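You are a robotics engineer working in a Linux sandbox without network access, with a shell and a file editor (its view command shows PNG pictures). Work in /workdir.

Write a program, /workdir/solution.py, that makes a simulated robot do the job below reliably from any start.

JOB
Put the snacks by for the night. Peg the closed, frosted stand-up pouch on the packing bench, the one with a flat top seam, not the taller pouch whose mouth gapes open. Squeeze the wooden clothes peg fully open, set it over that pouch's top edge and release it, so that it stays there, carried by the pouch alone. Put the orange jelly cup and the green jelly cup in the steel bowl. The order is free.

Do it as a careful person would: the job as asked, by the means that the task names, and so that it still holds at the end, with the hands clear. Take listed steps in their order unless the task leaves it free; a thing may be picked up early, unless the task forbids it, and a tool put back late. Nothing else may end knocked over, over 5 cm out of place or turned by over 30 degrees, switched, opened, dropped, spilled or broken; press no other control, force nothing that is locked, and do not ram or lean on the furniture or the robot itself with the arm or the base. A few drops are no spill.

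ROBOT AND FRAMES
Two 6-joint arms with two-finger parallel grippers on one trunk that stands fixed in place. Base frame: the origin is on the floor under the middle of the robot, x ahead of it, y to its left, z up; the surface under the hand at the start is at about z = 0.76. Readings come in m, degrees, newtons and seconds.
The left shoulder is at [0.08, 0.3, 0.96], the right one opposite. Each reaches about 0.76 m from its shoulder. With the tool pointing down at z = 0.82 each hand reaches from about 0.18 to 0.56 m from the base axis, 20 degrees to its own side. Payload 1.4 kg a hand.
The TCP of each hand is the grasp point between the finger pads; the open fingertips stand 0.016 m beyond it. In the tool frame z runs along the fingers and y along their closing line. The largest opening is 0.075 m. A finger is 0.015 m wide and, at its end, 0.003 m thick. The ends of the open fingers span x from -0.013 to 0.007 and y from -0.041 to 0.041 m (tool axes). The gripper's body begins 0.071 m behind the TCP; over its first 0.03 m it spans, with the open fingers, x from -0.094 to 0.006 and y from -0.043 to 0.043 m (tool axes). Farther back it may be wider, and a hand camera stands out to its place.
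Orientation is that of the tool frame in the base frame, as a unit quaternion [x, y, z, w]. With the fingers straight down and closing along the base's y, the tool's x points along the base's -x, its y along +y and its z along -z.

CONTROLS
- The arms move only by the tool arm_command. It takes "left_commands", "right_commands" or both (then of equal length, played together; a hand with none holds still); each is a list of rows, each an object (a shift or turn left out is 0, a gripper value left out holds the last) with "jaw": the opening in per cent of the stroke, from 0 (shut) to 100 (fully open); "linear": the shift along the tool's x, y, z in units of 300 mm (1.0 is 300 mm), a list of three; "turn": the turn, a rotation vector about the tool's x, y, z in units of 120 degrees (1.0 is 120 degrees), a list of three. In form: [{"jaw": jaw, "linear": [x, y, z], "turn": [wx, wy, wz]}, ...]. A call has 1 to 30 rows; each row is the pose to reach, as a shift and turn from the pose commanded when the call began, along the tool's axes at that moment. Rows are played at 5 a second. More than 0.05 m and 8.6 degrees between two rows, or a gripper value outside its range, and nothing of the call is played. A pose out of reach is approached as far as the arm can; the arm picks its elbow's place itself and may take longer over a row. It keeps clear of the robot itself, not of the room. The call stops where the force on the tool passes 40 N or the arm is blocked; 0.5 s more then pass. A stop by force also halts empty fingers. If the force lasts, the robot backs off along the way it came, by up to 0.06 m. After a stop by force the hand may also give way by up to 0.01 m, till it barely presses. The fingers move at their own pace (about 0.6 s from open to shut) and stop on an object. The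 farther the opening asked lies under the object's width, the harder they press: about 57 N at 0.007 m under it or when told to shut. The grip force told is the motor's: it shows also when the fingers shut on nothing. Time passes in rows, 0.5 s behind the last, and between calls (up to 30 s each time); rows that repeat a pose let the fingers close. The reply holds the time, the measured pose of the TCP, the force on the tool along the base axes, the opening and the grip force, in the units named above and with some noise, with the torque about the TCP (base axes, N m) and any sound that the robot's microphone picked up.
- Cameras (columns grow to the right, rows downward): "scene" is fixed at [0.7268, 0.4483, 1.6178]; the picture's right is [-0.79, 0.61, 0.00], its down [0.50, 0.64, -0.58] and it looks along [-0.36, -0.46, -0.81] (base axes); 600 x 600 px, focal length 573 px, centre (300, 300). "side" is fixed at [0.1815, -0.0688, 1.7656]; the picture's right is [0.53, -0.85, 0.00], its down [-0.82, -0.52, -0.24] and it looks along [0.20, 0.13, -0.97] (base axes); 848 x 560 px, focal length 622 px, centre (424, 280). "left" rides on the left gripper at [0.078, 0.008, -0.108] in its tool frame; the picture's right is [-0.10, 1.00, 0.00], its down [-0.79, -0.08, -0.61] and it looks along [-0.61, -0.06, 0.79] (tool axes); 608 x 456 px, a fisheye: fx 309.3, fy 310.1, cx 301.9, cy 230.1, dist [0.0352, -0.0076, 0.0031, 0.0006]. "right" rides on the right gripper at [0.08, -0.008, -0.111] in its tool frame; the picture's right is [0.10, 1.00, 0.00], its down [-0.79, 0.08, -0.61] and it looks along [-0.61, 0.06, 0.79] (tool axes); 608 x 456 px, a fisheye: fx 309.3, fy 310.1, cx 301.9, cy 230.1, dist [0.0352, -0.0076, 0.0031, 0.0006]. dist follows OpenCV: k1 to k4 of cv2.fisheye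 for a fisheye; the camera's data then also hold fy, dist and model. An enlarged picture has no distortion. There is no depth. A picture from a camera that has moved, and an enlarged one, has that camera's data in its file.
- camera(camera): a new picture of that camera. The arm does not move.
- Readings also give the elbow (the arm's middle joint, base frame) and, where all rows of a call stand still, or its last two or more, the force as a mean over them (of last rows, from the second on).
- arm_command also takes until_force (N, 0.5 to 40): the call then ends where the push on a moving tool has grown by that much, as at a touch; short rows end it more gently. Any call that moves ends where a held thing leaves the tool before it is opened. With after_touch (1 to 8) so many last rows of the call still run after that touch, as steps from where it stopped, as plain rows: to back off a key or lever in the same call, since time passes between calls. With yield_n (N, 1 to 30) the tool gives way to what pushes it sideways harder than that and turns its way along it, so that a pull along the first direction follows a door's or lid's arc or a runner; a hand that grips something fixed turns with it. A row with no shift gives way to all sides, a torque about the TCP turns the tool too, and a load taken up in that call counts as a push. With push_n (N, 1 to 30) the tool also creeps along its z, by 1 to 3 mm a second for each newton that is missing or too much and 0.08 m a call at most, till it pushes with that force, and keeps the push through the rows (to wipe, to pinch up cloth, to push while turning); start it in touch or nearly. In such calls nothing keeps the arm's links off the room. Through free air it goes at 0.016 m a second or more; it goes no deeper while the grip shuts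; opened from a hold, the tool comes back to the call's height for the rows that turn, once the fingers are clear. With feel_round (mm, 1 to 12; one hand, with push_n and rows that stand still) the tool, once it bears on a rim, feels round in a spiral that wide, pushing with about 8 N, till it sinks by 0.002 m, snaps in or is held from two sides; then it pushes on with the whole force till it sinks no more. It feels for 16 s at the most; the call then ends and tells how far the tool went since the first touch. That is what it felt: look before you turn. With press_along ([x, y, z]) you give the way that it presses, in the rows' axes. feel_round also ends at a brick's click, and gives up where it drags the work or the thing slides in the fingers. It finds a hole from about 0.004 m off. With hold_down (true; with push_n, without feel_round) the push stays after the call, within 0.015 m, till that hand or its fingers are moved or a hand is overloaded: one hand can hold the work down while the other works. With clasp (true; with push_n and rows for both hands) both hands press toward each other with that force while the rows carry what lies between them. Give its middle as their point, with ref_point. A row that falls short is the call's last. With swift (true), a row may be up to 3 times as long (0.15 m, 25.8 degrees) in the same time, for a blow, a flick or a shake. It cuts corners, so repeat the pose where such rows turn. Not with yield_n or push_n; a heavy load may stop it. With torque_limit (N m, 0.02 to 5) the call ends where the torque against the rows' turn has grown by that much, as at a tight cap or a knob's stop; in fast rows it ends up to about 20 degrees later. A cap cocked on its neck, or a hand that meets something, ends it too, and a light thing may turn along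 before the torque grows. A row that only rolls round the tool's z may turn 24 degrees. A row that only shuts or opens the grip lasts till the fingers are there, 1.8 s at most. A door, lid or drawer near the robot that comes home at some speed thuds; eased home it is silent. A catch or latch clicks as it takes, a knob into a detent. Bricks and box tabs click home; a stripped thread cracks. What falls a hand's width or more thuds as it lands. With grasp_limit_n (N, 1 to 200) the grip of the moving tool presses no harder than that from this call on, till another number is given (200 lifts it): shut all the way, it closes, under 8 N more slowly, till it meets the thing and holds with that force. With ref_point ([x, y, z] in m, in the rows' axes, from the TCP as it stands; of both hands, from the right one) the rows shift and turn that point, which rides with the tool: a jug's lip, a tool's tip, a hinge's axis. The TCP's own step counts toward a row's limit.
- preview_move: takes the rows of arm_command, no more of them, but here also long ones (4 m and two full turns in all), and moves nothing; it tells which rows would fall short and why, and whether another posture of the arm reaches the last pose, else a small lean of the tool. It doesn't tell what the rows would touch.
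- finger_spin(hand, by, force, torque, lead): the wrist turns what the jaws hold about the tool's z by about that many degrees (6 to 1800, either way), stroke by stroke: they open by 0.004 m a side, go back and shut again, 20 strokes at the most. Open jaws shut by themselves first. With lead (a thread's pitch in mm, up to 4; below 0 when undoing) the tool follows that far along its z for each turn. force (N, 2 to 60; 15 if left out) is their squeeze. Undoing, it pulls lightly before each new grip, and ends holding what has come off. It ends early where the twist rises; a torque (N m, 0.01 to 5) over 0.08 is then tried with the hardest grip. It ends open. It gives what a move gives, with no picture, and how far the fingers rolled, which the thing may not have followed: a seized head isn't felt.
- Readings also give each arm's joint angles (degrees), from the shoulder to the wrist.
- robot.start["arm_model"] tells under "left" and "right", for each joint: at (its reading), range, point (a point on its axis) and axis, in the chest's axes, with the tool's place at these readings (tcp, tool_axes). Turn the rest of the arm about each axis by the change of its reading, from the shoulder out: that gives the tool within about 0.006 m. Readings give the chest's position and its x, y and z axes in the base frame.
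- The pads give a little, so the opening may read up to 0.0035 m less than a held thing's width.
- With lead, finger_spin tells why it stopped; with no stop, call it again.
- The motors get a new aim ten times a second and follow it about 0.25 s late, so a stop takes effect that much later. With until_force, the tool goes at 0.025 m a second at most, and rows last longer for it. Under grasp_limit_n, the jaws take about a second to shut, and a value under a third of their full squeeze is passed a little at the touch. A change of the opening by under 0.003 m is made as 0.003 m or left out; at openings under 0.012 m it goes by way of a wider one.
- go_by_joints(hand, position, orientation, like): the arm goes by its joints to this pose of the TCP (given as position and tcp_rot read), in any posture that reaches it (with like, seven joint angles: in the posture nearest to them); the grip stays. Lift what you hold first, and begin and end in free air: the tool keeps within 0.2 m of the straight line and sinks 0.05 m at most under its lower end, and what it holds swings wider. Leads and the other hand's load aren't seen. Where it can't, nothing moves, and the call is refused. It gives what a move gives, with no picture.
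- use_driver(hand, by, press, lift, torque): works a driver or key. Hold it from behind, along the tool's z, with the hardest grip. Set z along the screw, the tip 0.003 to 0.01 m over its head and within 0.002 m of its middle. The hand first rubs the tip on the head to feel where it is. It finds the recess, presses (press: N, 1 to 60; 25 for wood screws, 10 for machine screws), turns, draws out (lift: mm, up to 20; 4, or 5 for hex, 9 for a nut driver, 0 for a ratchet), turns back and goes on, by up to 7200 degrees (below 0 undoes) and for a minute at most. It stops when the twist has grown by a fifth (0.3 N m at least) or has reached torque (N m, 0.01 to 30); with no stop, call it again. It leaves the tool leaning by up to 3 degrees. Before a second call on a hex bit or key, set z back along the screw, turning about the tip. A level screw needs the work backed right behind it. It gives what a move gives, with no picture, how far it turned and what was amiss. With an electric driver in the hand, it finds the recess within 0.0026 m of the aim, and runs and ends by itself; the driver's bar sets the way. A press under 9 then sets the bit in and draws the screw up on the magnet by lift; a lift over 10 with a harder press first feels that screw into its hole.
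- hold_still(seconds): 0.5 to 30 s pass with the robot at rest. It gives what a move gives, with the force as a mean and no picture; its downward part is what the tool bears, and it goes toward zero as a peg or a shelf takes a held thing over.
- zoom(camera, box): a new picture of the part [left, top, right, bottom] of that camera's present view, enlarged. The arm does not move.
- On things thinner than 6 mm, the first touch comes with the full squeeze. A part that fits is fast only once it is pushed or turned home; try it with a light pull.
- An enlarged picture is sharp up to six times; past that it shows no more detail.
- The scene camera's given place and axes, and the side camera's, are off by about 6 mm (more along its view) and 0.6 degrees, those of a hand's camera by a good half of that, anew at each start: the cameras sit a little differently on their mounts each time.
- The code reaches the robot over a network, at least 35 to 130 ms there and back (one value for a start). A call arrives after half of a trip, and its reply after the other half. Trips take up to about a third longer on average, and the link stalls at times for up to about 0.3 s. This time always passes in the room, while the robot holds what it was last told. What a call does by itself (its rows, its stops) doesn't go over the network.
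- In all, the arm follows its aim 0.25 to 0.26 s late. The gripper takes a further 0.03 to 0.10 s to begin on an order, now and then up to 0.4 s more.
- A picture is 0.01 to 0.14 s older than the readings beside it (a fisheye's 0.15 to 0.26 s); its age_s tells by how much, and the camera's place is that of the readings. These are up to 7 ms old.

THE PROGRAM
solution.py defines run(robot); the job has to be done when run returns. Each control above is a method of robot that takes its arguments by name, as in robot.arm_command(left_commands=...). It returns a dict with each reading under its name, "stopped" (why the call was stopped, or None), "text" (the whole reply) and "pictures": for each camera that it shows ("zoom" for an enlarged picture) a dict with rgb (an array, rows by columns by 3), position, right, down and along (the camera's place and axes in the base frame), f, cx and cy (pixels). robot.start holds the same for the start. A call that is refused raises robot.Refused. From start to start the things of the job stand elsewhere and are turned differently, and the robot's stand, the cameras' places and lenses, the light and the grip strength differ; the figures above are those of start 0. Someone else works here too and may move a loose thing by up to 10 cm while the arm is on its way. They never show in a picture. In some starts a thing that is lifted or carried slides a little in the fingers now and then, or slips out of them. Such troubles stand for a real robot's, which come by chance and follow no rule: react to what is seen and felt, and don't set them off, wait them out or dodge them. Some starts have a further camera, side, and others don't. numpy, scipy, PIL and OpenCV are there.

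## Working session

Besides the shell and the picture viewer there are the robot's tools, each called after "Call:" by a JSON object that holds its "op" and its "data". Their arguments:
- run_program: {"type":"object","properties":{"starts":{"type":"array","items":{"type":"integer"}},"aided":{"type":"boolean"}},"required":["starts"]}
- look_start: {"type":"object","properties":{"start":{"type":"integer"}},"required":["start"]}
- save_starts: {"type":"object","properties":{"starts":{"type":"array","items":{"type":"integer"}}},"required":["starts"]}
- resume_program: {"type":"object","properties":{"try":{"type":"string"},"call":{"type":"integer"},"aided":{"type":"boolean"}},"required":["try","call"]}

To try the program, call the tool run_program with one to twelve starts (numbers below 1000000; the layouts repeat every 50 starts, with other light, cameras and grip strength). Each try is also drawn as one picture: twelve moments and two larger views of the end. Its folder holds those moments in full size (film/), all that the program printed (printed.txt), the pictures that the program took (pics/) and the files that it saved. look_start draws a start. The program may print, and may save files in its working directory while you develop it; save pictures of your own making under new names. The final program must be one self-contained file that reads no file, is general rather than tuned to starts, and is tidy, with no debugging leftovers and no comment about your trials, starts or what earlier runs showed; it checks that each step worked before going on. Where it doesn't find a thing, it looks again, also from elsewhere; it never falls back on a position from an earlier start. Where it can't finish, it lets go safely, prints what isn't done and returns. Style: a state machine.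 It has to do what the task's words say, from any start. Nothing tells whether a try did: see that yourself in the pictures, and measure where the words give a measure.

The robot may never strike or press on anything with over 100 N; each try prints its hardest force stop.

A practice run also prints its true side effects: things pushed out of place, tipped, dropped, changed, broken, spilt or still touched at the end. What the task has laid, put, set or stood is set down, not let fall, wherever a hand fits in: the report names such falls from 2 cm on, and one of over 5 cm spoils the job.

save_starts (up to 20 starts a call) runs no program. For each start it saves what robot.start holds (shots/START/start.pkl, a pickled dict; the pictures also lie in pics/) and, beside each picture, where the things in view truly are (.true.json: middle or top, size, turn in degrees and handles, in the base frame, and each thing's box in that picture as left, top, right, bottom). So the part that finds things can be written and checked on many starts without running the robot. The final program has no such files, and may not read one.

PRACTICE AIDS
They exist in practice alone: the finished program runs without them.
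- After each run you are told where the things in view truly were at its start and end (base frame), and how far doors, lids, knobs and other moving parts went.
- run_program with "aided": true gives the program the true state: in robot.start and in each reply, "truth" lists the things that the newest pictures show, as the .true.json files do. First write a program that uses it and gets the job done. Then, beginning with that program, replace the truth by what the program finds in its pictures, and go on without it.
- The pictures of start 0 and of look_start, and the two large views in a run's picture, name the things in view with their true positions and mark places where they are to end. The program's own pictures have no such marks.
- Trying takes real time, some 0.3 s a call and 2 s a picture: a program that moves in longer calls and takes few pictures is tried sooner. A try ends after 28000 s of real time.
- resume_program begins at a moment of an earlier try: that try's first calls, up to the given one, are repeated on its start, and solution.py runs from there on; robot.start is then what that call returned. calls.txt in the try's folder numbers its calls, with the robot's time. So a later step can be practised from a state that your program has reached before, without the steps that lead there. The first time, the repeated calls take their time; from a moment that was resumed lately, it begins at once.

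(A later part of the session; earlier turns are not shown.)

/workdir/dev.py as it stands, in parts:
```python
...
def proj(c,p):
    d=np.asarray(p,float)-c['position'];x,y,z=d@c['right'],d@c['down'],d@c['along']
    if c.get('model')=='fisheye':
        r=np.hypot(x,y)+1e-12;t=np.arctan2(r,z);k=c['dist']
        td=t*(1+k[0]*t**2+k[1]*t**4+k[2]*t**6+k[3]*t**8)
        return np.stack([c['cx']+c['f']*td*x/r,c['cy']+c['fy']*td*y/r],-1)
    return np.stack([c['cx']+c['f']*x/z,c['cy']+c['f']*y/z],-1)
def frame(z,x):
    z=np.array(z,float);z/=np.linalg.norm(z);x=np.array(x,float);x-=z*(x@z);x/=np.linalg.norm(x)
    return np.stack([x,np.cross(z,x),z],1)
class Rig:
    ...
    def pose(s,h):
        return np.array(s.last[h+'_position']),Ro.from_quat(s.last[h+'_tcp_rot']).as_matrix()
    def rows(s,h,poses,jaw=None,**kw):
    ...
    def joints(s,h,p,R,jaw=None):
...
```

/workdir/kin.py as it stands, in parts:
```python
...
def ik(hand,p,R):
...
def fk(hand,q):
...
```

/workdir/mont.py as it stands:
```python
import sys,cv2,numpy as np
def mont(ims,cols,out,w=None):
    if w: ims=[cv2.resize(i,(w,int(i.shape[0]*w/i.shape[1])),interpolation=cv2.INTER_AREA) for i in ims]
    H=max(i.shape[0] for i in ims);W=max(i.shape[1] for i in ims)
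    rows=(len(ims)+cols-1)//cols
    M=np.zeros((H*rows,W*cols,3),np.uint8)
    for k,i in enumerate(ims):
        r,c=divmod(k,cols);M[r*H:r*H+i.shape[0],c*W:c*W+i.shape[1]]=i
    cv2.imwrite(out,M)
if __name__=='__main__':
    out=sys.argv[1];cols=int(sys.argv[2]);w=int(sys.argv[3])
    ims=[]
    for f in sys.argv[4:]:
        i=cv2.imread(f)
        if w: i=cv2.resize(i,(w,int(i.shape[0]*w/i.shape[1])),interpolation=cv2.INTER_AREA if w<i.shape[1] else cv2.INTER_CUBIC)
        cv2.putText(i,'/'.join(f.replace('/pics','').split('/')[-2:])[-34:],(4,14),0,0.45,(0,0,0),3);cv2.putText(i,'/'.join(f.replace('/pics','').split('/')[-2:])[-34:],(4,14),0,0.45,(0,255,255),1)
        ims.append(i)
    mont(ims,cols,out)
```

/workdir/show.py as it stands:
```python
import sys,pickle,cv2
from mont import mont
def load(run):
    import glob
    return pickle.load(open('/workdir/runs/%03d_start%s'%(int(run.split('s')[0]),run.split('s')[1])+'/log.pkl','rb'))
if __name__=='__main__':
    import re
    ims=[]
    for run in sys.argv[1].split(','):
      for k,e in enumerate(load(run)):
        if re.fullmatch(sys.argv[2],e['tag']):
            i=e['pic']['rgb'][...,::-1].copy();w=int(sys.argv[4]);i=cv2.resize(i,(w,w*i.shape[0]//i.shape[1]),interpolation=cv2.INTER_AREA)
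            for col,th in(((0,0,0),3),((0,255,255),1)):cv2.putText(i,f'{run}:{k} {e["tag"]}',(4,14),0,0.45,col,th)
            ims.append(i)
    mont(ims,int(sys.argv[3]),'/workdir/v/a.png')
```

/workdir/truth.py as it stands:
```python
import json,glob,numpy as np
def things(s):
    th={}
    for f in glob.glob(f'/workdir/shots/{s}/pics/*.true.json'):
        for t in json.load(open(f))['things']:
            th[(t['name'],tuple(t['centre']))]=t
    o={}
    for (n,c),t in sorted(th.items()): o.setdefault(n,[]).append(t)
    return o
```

```bash
cd /workdir; cat t4.py; cat solution.py; ls runs; ls shots/0 shots/0/pics; cat shots/0/pics/000_scene.true.json | head -c 3500
```

```text
from show import load
from dev import *;from truth import *;from mont import mont
from scipy.optimize import least_squares
px=np.array([(1503,795),(1549,797),(1591,796),(1631,800),(1686,800),(1478,833),(1526,832),(1563,835),(1611,833),(1660,830),(1701,831),(1497,868),(1546,869),(1590,868),(1633,865),(1678,870)])
M=np.c_[(px-[1589,833])/3000,np.zeros(16)]
S=0.00025
a,b=np.meshgrid(np.arange(-26,27),np.arange(-26,27));r=np.hypot(a,b)*S*1000
W=((r<3.1)|((r>3.9)&(r<6.0))).astype(np.float32);K=np.where(r<3.1,-1/(r<3.1).sum(),1/((r>3.9)&(r<6)).sum())*W;K=K.astype(np.float32)
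def resp(c,F,p,R,hw,hh):
    a,b=np.meshgrid(np.arange(-hw,hw+1),np.arange(-hh,hh+1))
    uv=proj(c,np.stack([a*S,b*S,0*a],-1)@R.T+p).astype(np.float32)
    I=cv2.remap(F,uv[...,0],uv[...,1],cv2.INTER_LINEAR)
    w=W/W.sum();m=cv2.filter2D(I,-1,w);sd=np.sqrt(np.maximum(cv2.filter2D(I*I,-1,w)-m*m,0)+9)
    return cv2.filter2D(I,-1,K)/sd/2.2
V=[]
for s in(0,2,3,4,7,13,15,18):
    t=things(s)['green wafer roll pouch'][0];R=Ro.from_rotvec([0,0,np.radians(t['yaw'])]).as_matrix();c0=np.array(t['centre'])+[0,0,0.03]
    for e in load(f'7s{s}'):
        if e['tag']!='pouch':continue
        c=e['pic'];f=c['rgb'].astype(np.float32);F=f[...,1]-0.6*f[...,2]
        Q=resp(c,F,c0,R,300,200);T=0
        for m in M:
            i,j=np.round(m[:2]/S).astype(int);T=T+cv2.dilate(Q,np.ones((5,5)))[200+j-100:200+j+101,300+i-100:300+i+101]
        j,i=np.unravel_index(T.argmax(),T.shape)
        V.append(dict(c=c,F=F,R0=R,p0=c0,x=np.r_[R@[(i-100)*S,(j-100)*S,0],0,0,0]))
for it in range(3):
    for v in V:
        R=Ro.from_rotvec(v['x'][3:]).as_matrix()@v['R0'];p=v['p0']+v['x'][:3];v['uv']=[];v['w']=[]
        for m in M:
            Q=resp(v['c'],v['F'],p+R@m,R,40,40)[28:53,28:53];Q=cv2.resize(Q,None,fx=5,fy=5,interpolation=cv2.INTER_CUBIC)
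            j,i=np.unravel_index(Q.argmax(),Q.shape);v['uv'].append(proj(v['c'],p+R@(m+[(i-62)*S/5,(j-62)*S/5,0])));v['w'].append(Q.max())
    def res(x):
        Mm=x[:48].reshape(16,3);out=[Mm[:,2].mean()*1e5*np.ones(1),Mm[:,:2].mean(0)*1e5]
        for k,v in enumerate(V):
            y=x[48+6*k:54+6*k];R=Ro.from_rotvec(y[3:]).as_matrix()@v['R0'];p=v['p0']+y[:3]
            sc=np.linalg.norm(p-v['c']['position'])/v['c']['f']
            out+=[((proj(v['c'],Mm@R.T+p)-v['uv'])*sc/0.0001*(np.array(v['w'])>0.6)[:,None]).ravel(),y[:3]/0.01,y[3:]/0.007]
        return np.concatenate(out)
    r=least_squares(res,np.r_[M.ravel(),np.concatenate([v['x'] for v in V])],loss='soft_l1',x_scale=0.001,max_nfev=25)
    M=r.x[:48].reshape(16,3)
    for k,v in enumerate(V):v['x']=r.x[48+6*k:54+6*k]
    print('rms',np.sqrt(np.mean(r.fun**2)),np.median(np.abs(r.fun)))
print(np.round(M*1000,1).tolist());print(np.round([v['w'] for v in V],2).mean(1))
D=np.array([np.r_[v['R0'].T@v['x'][:3]*1000,np.degrees(v['x'][3:])] for v in V]);print(D.mean(0),D.std(0))
pickle.dump((M,V),open('rings.pkl','wb'))
ims=[]
for v in V:
    R=Ro.from_rotvec(v['x'][3:]).as_matrix()@v['R0'];p=v['p0']+v['x'][:3];d=R.T@(v['c']['position']-p);d/=np.linalg.norm(d)
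    if abs(d[1])<0.25:continue
    a,b=np.meshgrid(np.arange(-75,75,1/4),np.arange(70,-5,-1/4))
    uv=proj(v['c'],np.stack([a/1000,0*a,b/1000],-1)@R.T+p).astype(np.float32);im=cv2.remap(v['c']['rgb'][...,::-1],uv[...,0],uv[...,1],cv2.INTER_LINEAR)
    for z in(40,50,60): im[(70-z)*4,::6]=(0,0,255)
    for x in(-65,0,65): im[::6,(x+75)*4]=(0,0,255)
    cv2.putText(im,str(d.round(2)),(5,290),0,0.5,(0,255,255));ims.append(im)
mont(ims,3,'v/a.png')
import sys;sys.path.insert(0,'/workdir')
from dev import *
def run(robot):
    g=Rig(robot);T=list(g.truth)
    for cam in('scene','side'):
        for t in T:
            c=np.array(t['centre'])
            if t['name']=='green wafer roll pouch': g.zat(cam,c+[0,0,0.04],0.085,'pouch')
            if t['name']=='clothes peg': g.zat(cam,c,0.07,'peg')
            if t['name']=='jelly cup' and cam=='scene': g.zat(cam,c,0.07,'cup')
    g.save()
002_start0
003_start0
004_start0
005_start0
006_start0
006_start6
007_start0
007_start13
007_start15
007_start18
007_start2
007_start3
007_start4
007_start7
shots/0:
pics
start.pkl

shots/0/pics:
000_left.json
000_left.png
000_left.true.json
000_right.json
000_right.png
000_right.true.json
000_scene.json
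000_scene.png
000_scene.true.json
000_side.json
000_side.png
000_side.true.json
{"time_s": 0.0, "things": [{"name": "clothes peg jaw", "centre": [0.34, 0.041, 0.769], "moves": "turns", "axis": [1.0, -0.06, 0.0], "pivot": [0.34, 0.036, 0.766], "now": -0.0, "shut_open": [0.0, 12.0], "box": [318, 309, 346, 341]}, {"name": "clothes peg", "centre": [0.34, 0.036, 0.763], "size": [0.072, 0.01, 0.006], "yaw": 86.0, "tilt": 0, "foot_top_z": [0.76, 0.766], "box": [318, 314, 346, 343]}, {"name": "green wafer roll pouch", "centre": [0.479, 0.111, 0.84], "size": [0.13, 0.047, 0.16], "yaw": -2.0, "tilt": 0, "foot_top_z": [0.76, 0.92], "box": [257, 328, 330, 422]}, {"name": "jelly cup", "centre": [0.464, 0.33, 0.771], "size": [0.035, 0.035, 0.023], "yaw": -63.0, "tilt": 0, "foot_top_z": [0.76, 0.783], "box": [381, 489, 408, 516]}, {"name": "steel mixing bowl", "centre": [0.628, -0.046, 0.805], "size": [0.2, 0.197, 0.09], "yaw": 6.0, "tilt": 0, "foot_top_z": [0.76, 0.85], "box": [92, 305, 222, 419]}, {"name": "jelly cup", "centre": [0.389, -0.115, 0.771], "size": [0.035, 0.035, 0.023], "yaw": -42.0, "tilt": 0, "foot_top_z": [0.76, 0.783], "box": [250, 278, 271, 297]}, {"name": "sealer timer dial", "centre": [0.561, -0.365, 0.791], "moves": "turns", "axis": [1.0, 0.0, 0.0], "pivot": [0.569, -0.365, 0.791], "now": 0.0, "shut_open": [0.0, 240.0], "box": [107, 235, 120, 249]}, {"name": "memo pad", "centre": [0.579, 0.33, 0.764], "size": [0.108, 0.074, 0.008], "yaw": -110.0, "tilt": 0, "foot_top_z": [0.76, 0.769], "box": [298, 508, 375, 600]}, {"name": "clear wrapper", "centre": [0.621, 0.361, 0.76], "corners": [[0.662, 0.391, 0.76], [0.588, 0.399, 0.76], [0.58, 0.33, 0.76], [0.655, 0.322, 0.76]], "top_z": 0.761, "own_corners": [[0.588, 0.399, 0.76], [0.58, 0.33, 0.76], [0.655, 0.322, 0.76],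 [0.662, 0.391, 0.76]], "lies_open": 1.0, "box": [290, 572, 359, 600]}, {"name": "sealer arm", "centre": [0.713, -0.37, 0.902], "moves": "turns", "axis": [0.0, -1.0, 0.0], "pivot": [0.87, -0.37, 0.846], "now": -0.0, "shut_open": [0.0, 20.0], "box": [0, 172, 78, 265]}, {"name": "heat sealer", "centre": [0.73, -0.37, 0.809], "size": [0.08, 0.32, 0.098], "yaw": -90.0, "tilt": 0, "foot_top_z": [0.76, 0.858], "box": [0, 223, 118, 325]}, {"name": "tea carton flap", "centre": [0.727, 0.212, 0.768], "moves": "turns", "axis": [0.07, -1.0, 0.0], "pivot": [0.737, 0.213, 0.761], "now": 52.0, "shut_open": [0.0, 88.0], "box": [183, 530, 215, 573]}, {"name": "foil tea packet", "centre": [0.795, 0.217, 0.77], "size": [0.05, 0.098, 0.017], "yaw": 94.0, "tilt": 0, "foot_top_z": [0.761, 0.778]}, {"name": "tea carton", "centre": [0.793, 0.217, 0.772], "size": [0.058, 0.112, 0.024], "yaw": 94.0, "tilt": 0, "foot_top_z": [0.76, 0.784], "box": [108, 537, 206, 600]}]}
```

View /workdir/start0/pics/000_scene.png

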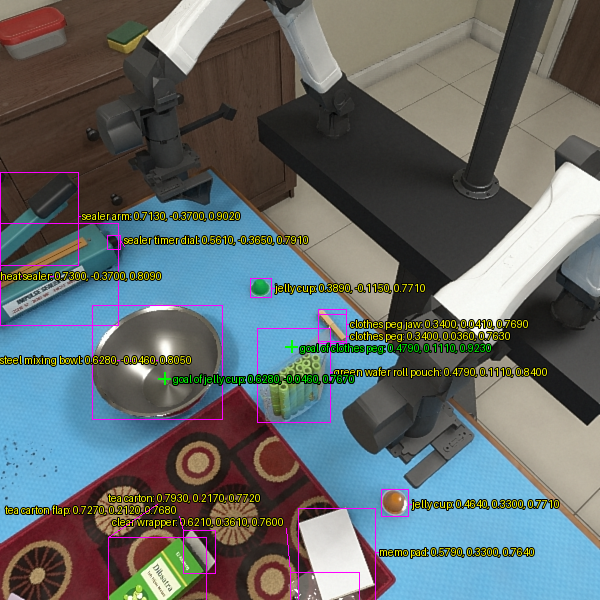

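```bash
cd /workdir; python3 - <<'E'
from truth import *
for s in range(20):
    t=things(s)
    f=lambda n:[ (round(a['centre'][0],3),round(a['centre'][1],3),a.get('yaw')) for a in t.get(n,[])]
    print(s,'peg',f('clothes peg'),'pouch',f('green wafer roll pouch'),'bowl',[a[:2] for a in f('steel mixing bowl')],'cups',[a[:2] for a in f('jelly cup')],'seal',[a[:2] for a in f('heat sealer')])
import collections
c=collections.defaultdict(list)
for s in range(20):
    for n,v in things(s).items():
        for a in v: c[n].append(a['centre']+[max(a.get('size',[0])), (a.get('foot_top_z') or [0,0])[1]])
for n,v in c.items():
    v=np.array(v);print(n,len(v),v.min(0),v.max(0))
E
python3 mont.py v/a.png 5 400 shots/{0..19}/pics/000_scene.png
```

```text
0 peg [(0.34, 0.036, 86.0)] pouch [(0.479, 0.111, -2.0)] bowl [(0.628, -0.046)] cups [(0.389, -0.115), (0.464, 0.33)] seal [(0.73, -0.37)]
1 peg [(0.331, 0.1, -82.0)] pouch [(0.551, 0.14, -61.0)] bowl [(0.634, -0.133)] cups [(0.386, -0.029), (0.439, 0.164)] seal [(0.78, -0.42)]
2 peg [(0.346, -0.039, 107.0)] pouch [(0.472, 0.147, -160.0)] bowl [(0.7, -0.151)] cups [(0.359, 0.264), (0.453, -0.053)] seal [(0.73, -0.42)]
3 peg [(0.357, 0.081, -47.0)] pouch [(0.578, 0.104, 11.0)] bowl [(0.692, -0.184)] cups [(0.331, 0.185), (0.451, -0.254)] seal [(0.73, -0.47)]
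4 peg [(0.402, -0.06, 71.0)] pouch [(0.537, 0.041, -139.0)] bowl [(0.702, -0.278)] cups [(0.416, 0.087), (0.507, -0.241)] seal [(0.78, -0.47)]
5 peg [(0.467, 0.03, 18.0)] pouch [(0.61, 0.075, 132.0)] bowl [(0.714, -0.252)] cups [(0.316, 0.002), (0.326, -0.157)] seal [(0.73, -0.47)]
6 peg [(0.419, 0.018, 23.0)] pouch [(0.594, 0.042, -50.0)] bowl [(0.618, -0.262)] cups [(0.307, 0.014), (0.374, -0.091)] seal [(0.73, -0.47)]
7 peg [(0.367, 0.071, -151.0)] pouch [(0.485, 0.106, 63.0)] bowl [(0.578, -0.192)] cups [(0.306, 0.134), (0.354, -0.072)] seal [(0.73, -0.42)]
8 peg [(0.316, 0.018, 21.0)] pouch [(0.57, 0.057, 125.0)] bowl [(0.68, -0.196)] cups [(0.357, 0.099), (0.458, -0.302)] seal [(0.73, -0.47)]
9 peg [(0.367, 0.013, -95.0)] pouch [(0.454, 0.091, -46.0)] bowl [(0.602, -0.125)] cups [(0.356, 0.243), (0.367, -0.062)] seal [(0.73, -0.37)]
10 peg [(0.36, -0.07, 66.0)] pouch [(0.492, 0.059, 11.0)] bowl [(0.63, -0.125)] cups [(0.444, -0.223), (0.457, 0.171)] seal [(0.73, -0.42)]
11 peg [(0.415, 0.041, 36.0)] pouch [(0.54, 0.138, -7.0)] bowl [(0.705, -0.173)] cups [(0.464, 0.263), (0.482, -0.205)] seal [(0.78, -0.42)]
12 peg [(0.371, 0.009, 36.0)] pouch [(0.493, 0.103, 24.0)] bowl [(0.616, -0.201)] cups [(0.338, 0.112), (0.447, -0.187)] seal [(0.73, -0.42)]
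13 peg [(0.392, -0.034, -71.0)] pouch [(0.541, 0.08, -28.0)] bowl [(0.761, -0.149)] cups [(0.478, -0.247), (0.502, 0.185)] seal [(0.78, -0.37)]
14 peg [(0.394, -0.076, 53.0)] pouch [(0.611, 0.064, 107.0)] bowl [(0.722, -0.194)] cups [(0.481, -0.185), (0.508, 0.112)] seal [(0.78, -0.42)]
15 peg [(0.4, -0.044, 172.0)] pouch [(0.597, 0.082, 99.0)] bowl [(0.67, -0.193)] cups [(0.266, -0.139), (0.346, 0.289)] seal [(0.68, -0.42)]
16 peg [(0.425, 0.087, 9.0)] pouch [(0.549, 0.181, -66.0)] bowl [(0.658, -0.167)] cups [(0.362, -0.155), (0.364, 0.317)] seal [(0.68, -0.37)]
17 peg [(0.444, 0.057, -61.0)] pouch [(0.571, 0.064, 60.0)] bowl [(0.648, -0.15)] cups [(0.311, -0.082), (0.465, 0.22)] seal [(0.73, -0.42)]
18 peg [(0.412, -0.039, -31.0)] pouch [(0.536, 0.065, 71.0)] bowl [(0.752, -0.238)] cups [(0.365, 0.192), (0.438, -0.099)] seal [(0.78, -0.47)]
19 peg [(0.451, 0.042, -154.0)] pouch [(0.554, 0.132, 96.0)] bowl [(0.704, -0.132)] cups [(0.358, 0.133), (0.433, -0.022)] seal [(0.73, -0.37)]
clear wrapper 20 [0.571 0.261 0.76  0.    0.   ] [0.671 0.361 0.76  0.    0.   ]
clothes peg 20 [ 0.316 -0.076  0.763  0.072  0.766] [0.467 0.1   0.763 0.072 0.766]
clothes peg jaw 20 [ 0.32  -0.072  0.769  0.     0.   ] [0.472 0.095 0.769 0.    0.   ]
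foil tea packet 10 [0.745 0.167 0.77  0.098 0.778] [0.795 0.217 0.77  0.098 0.778]
green wafer roll pouch 20 [0.454 0.041 0.84  0.16  0.92 ] [0.611 0.181 0.84  0.16  0.92 ]
heat sealer 20 [ 0.68  -0.47   0.809  0.32   0.858] [ 0.78  -0.37   0.809  0.32   0.858]
jelly cup 40 [ 0.266 -0.302  0.771  0.035  0.783] [0.508 0.33  0.771 0.035 0.783]
memo pad 20 [0.529 0.23  0.764 0.108 0.769] [0.629 0.33  0.764 0.108 0.769]
sealer arm 20 [ 0.663 -0.47   0.902  0.     0.   ] [ 0.763 -0.37   0.902  0.     0.   ]
sealer timer dial 20 [ 0.511 -0.465  0.791  0.     0.   ] [ 0.611 -0.365  0.791  0.     0.   ]
steel mixing bowl 20 [ 0.578 -0.278  0.805  0.2    0.85 ] [ 0.761 -0.046  0.805  0.2    0.85 ]
tea carton 10 [0.743 0.167 0.772 0.112 0.784] [0.793 0.217 0.772 0.112 0.784]
tea carton flap 20 [0.677 0.112 0.768 0.    0.   ] [0.777 0.212 0.768 0.    0.   ]
spiral biscuit 4 [0.802 0.387 0.777 0.046 0.796] [0.807 0.463 0.791 0.046 0.805]
```

View /workdir/v/a.png

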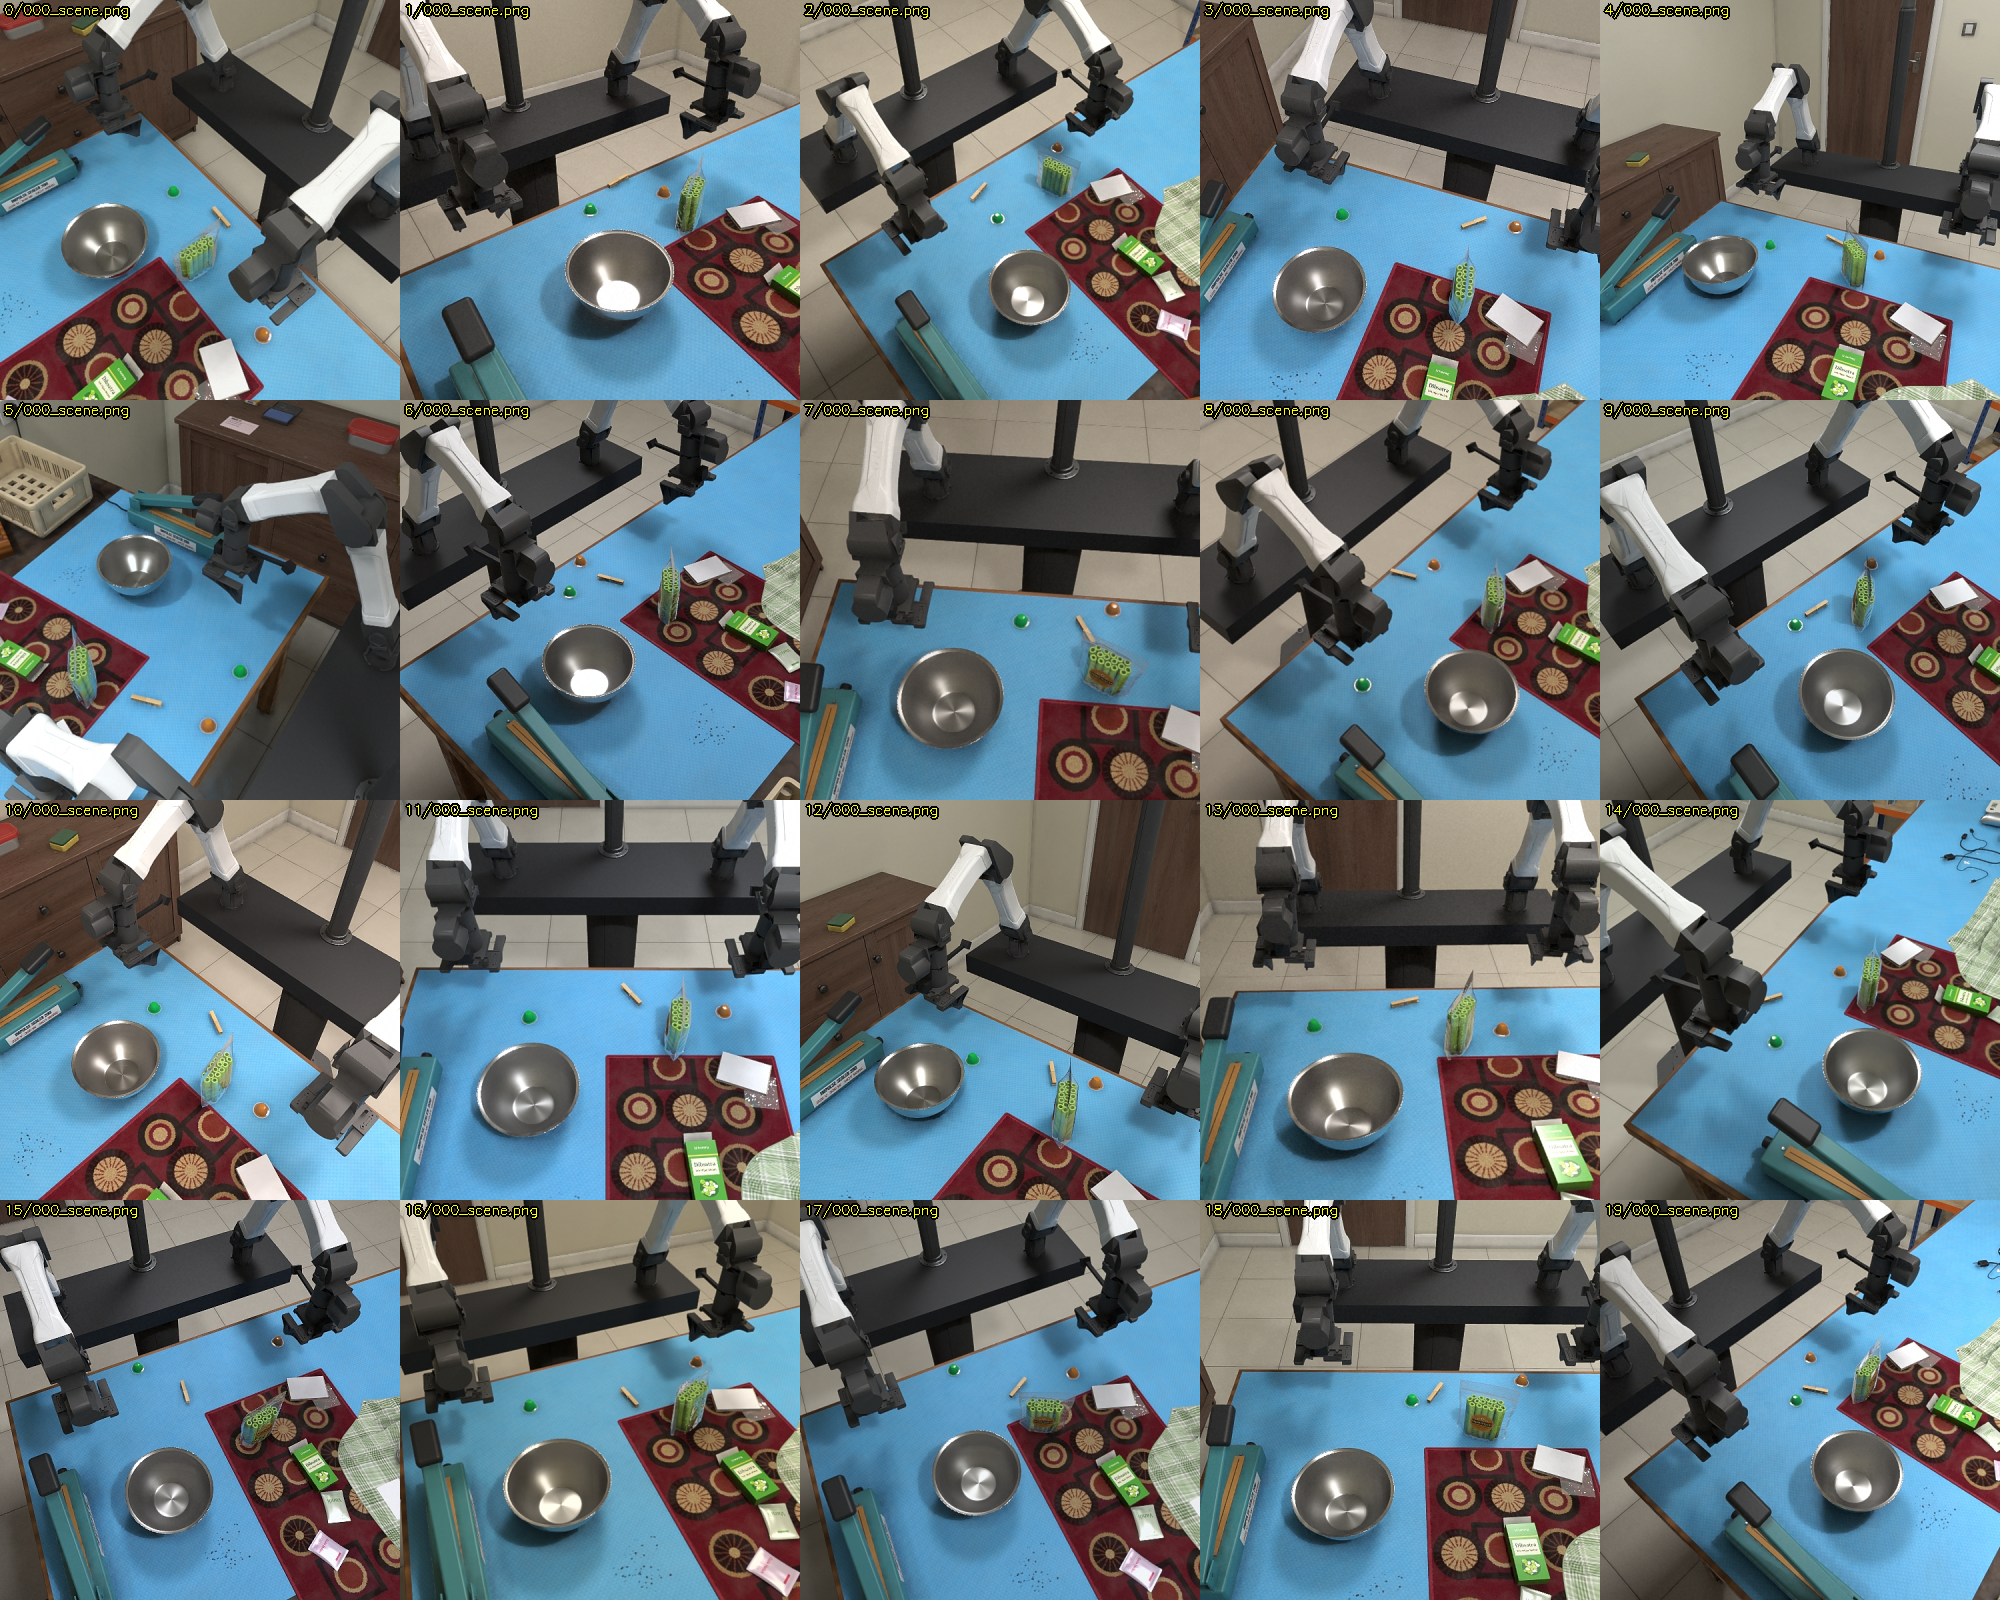

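```bash
cd /workdir; python3 - <<'E'
from show import load
from dev import *
for run in('4s0','5s0','6s0','6s6'):
    L=load(run)
    print(run,[(k,e['tag'],e['pic']['rgb'].shape[:2]) for k,e in enumerate(L)])
# compare truth boxes with projected for cups in start hand pictures
from truth import *
import pickle,json
for s in range(20):
    st=pickle.load(open(f'shots/{s}/start.pkl','rb'))
    for h in('left','right'):
        c=st['pictures'][h];out=[]
        for t in json.load(open(f'shots/{s}/pics/000_{h}.true.json'))['things']:
            if t['name'] in('jelly cup','clothes peg') and 'box' in t:
                b=t['box']
                if b[0]<=0 or b[1]<=0 or b[2]>=608 or b[3]>=456: continue
                uv=proj(c,t['centre']);out.append((t['name'][:3],np.round(np.degrees((np.array([b[0]+b[2],b[1]+b[3]])/2-uv)/309),1).tolist()))
        print(s,h,out,end=' | ')
    print()
E
```

```text
4s0 [(0, 'tips', (608, 608)), (1, 'tips', (608, 608)), (2, 'peg100full', (456, 608)), (3, 'peg100', (608, 608)), (4, 'peg40full', (456, 608)), (5, 'peg40', (608, 608)), (6, 'peg0full', (456, 608)), (7, 'peg0', (608, 608)), (8, 'gripfull', (456, 608)), (9, 'grip', (608, 608)), (10, '', (600, 600)), (11, '', (600, 600)), (12, 'sidefull', (456, 608)), (13, 'side', (608, 608)), (14, 'ownfull', (456, 608)), (15, 'own', (608, 608)), (16, '', (600, 600))]
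5s0 [(0, 'peg0full', (456, 608)), (1, 'peg0', (608, 608)), (2, 'gripfull', (456, 608)), (3, 'grip', (608, 608)), (4, '', (600, 600)), (5, '', (600, 600)), (6, 'sidefull', (456, 608)), (7, 'side', (608, 608)), (8, 'ownfull', (456, 608)), (9, 'own', (608, 608)), (10, '', (600, 600))]
6s0 [(0, 'b45', (456, 608)), (1, 'z45', (608, 608)), (2, 'b60', (456, 608)), (3, 'z60', (608, 608)), (4, 'b75', (456, 608)), (5, 'z75', (608, 608)), (6, 'b90', (456, 608)), (7, 'z90', (608, 608)), (8, 'j0 2', (456, 608)), (9, 'j0 1', (456, 608)), (10, 'j0 0', (456, 608)), (11, 'j0 -2', (456, 608)), (12, 'j0 -1', (456, 608)), (13, 'j0 0', (456, 608)), (14, 'j4 2', (456, 608)), (15, 'j4 1', (456, 608)), (16, 'j4 0', (456, 608)), (17, 'j4 -2', (456, 608)), (18, 'j4 -1', (456, 608)), (19, 'j4 0', (456, 608)), (20, 'j5 2', (456, 608)), (21, 'j5 1', (456, 608)), (22, 'j5 0', (456, 608)), (23, 'j5 -2', (456, 608)), (24, 'j5 -1', (456, 608)), (25, 'j5 0', (456, 608)), (26, 'j3 2', (456, 608)), (27, 'j3 1', (456, 608)), (28, 'j3 0', (456, 608)), (29, 'j3 -2', (456, 608)), (30, 'j3 -1', (456, 608)), (31, 'j3 0', (456, 608))]
6s6 [(0, 'b45', (456, 608)), (1, 'z45', (608, 608)), (2, 'b60', (456, 608)), (3, 'z60', (608, 608)), (4, 'b75', (456, 608)), (5, 'z75', (608, 608)), (6, 'b90', (456, 608)), (7, 'z90', (608, 608)), (8, 'j0 2', (456, 608)), (9, 'j0 1', (456, 608)), (10, 'j0 0', (456, 608)), (11, 'j0 -2', (456, 608)), (12, 'j0 -1', (456, 608)), (13, 'j0 0', (456, 608)), (14, 'j4 2', (456, 608)), (15, 'j4 1', (456, 608)), (16, 'j4 0', (456, 608)), (17, 'j4 -2', (456, 608)), (18, 'j4 -1', (456, 608)), (19, 'j4 0', (456, 608)), (20, 'j5 2', (456, 608)), (21, 'j5 1', (456, 608)), (22, 'j5 0', (456, 608)), (23, 'j5 -2', (456, 608)), (24, 'j5 -1', (456, 608)), (25, 'j5 0', (456, 608)), (26, 'j3 2', (456, 608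)), (27, 'j3 1', (456, 608)), (28, 'j3 0', (456, 608)), (29, 'j3 -2', (456, 608)), (30, 'j3 -1', (456, 608)), (31, 'j3 0', (456, 608))]
0 left [('clo', [2.0, -0.3]), ('jel', [-0.5, -1.0])] | 0 right [('jel', [-0.6, -3.0])] | 
1 left [('clo', [0.9, -2.9]), ('jel', [-0.1, -2.9])] | 1 right [('jel', [2.0, -3.0])] | 
2 left [('jel', [1.5, 0.4]), ('jel', [1.4, -1.2])] | 2 right [('clo', [-1.6, 1.4]), ('jel', [-1.8, 0.7])] | 
3 left [('clo', [2.8, -2.6]), ('jel', [3.4, -1.9])] | 3 right [('jel', [-0.1, -2.0])] | 
4 left [('jel', [1.4, 0.3])] | 4 right [('clo', [0.6, -1.3]), ('jel', [0.3, -1.5])] | 
5 left [('clo', [-0.6, -2.8])] | 5 right [('clo', [-0.1, -1.5]), ('jel', [-1.1, -1.7])] | 
6 left [('clo', [-2.0, -4.3])] | 6 right [('clo', [0.5, 2.4]), ('jel', [0.4, 1.0])] | 
7 left [('clo', [1.7, 0.6]), ('jel', [2.5, 0.8])] | 7 right [('jel', [-2.7, -2.7])] | 
8 left [('jel', [-0.2, 1.7])] | 8 right [('jel', [0.0, -3.1])] | 
9 left [('clo', [0.8, -1.6]), ('jel', [1.0, -1.5])] | 9 right [('jel', [-0.8, -1.2])] | 
10 left [('jel', [1.2, -2.8])] | 10 right [('clo', [-2.6, -2.2]), ('jel', [-1.7, -3.3])] | 
11 left [('clo', [-1.9, -2.3]), ('jel', [-1.4, -0.3])] | 11 right [('clo', [-1.4, -3.1]), ('jel', [-0.9, -3.5])] | 
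12 left [('jel', [2.1, 0.1])] | 12 right [('jel', [-0.1, -0.1])] | 
13 left [('clo', [3.8, 3.0])] | 13 right [('clo', [0.2, 4.9]), ('jel', [-0.3, 0.8])] | 
14 left [('jel', [0.8, 2.1])] | 14 right [('clo', [-1.6, 0.6]), ('jel', [-2.2, 1.0]), ('jel', [0.2, -2.0])] | 
15 left [('clo', [2.2, -0.7]), ('jel', [0.7, 0.6])] | 15 right [('clo', [-0.3, -0.1])] | 
16 left [('clo', [2.8, -2.8]), ('jel', [1.4, -1.3])] | 16 right [('jel', [-1.2, -2.2])] | 
17 left [('clo', [1.3, -2.8]), ('jel', [0.6, -2.3])] | 17 right [('clo', [-0.3, -0.8]), ('jel', [0.2, -1.2])] | 
18 left [('clo', [0.1, 0.7]), ('jel', [1.6, 0.1])] | 18 right [('clo', [-0.5, 1.1]), ('jel', [-1.1, 0.3])] | 
19 left [('clo', [2.8, 1.5]), ('jel', [3.9, 1.3]), ('jel', [3.4, 0.7])] | 19 right [('clo', [0.6, -1.3]), ('jel', [-0.5, -1.8])] | 
```

```bash
cd /workdir; python3 show.py 5s0 '.*' 4 400
```

```text
(no output)
```

View /workdir/v/a.png

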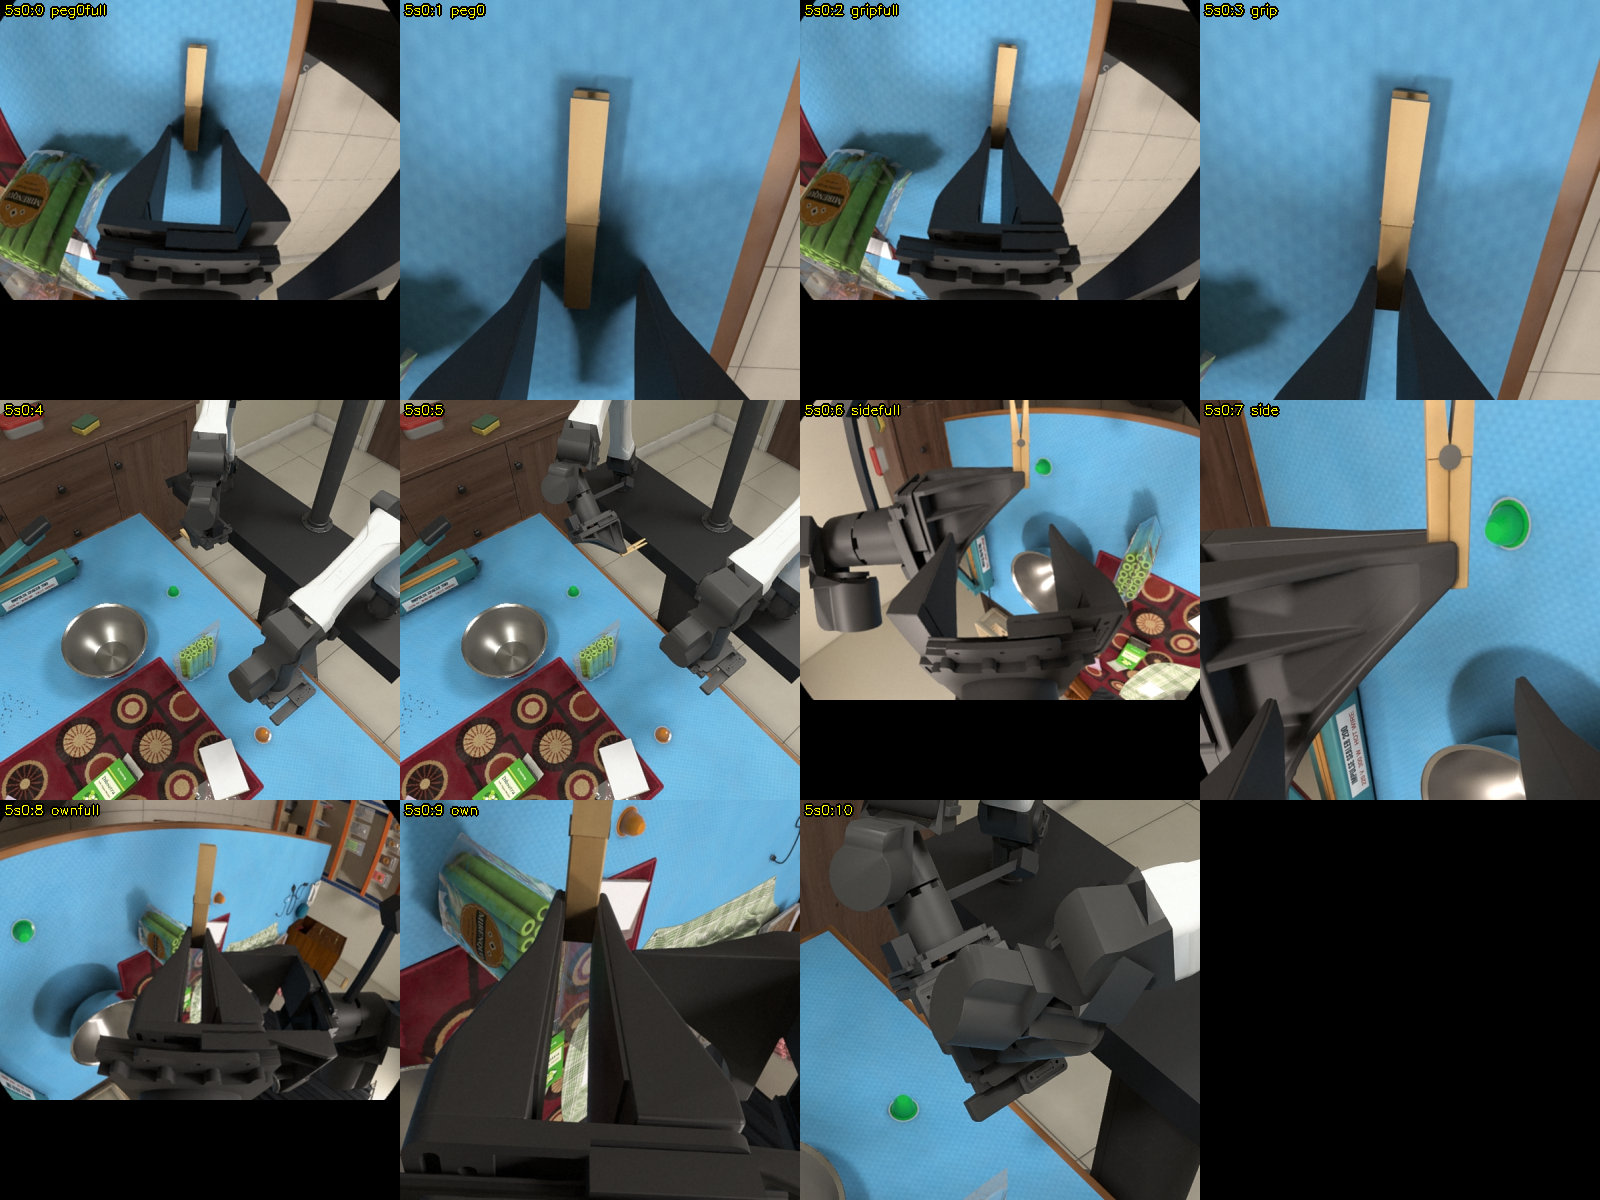

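```bash
cd /workdir; cat > solution.py <<'E'
import sys;sys.path.insert(0,'/workdir')
from dev import *
import pickle
def run(robot):
    g=Rig(robot);rng=np.random.default_rng(1);D=[]
    for h,p,R in(('left',[0.45,0.2,1.03],frame([0.6,-0.3,-0.7],[-0.5,0.2,-1])),('right',[0.4,-0.15,0.9],frame([0,0,-1],[-1,0.5,0])),('left',[0.55,0.15,1.03],frame([0.7,-0.3,-0.5],[-0.5,0.2,-1]))):
        g.joints(h,np.array(p),R);q0=ik(h,*g.cmd[h])[0];dq=np.zeros(6)
        for i in range(40):
            dq=np.clip(dq+rng.normal(0,1,6)*rng.choice([0.2,0.5,1.0]),-2.5,2.5)
            g.rows(h,[fk(h,q0+dq)[:2]]*(1 if i<25 else 3))
            D.append((h,q0+dq,ik(h,*g.pose(h))[0],g.last[h+'_joint angles'],g.last[h+'_contact_force'],g.last['time']))
    print({k:v for k,v in g.last.items() if k not in('truth','pictures')})
    pickle.dump(D,open('fr.pkl','wb'))
E
```

```text
(no output)
```

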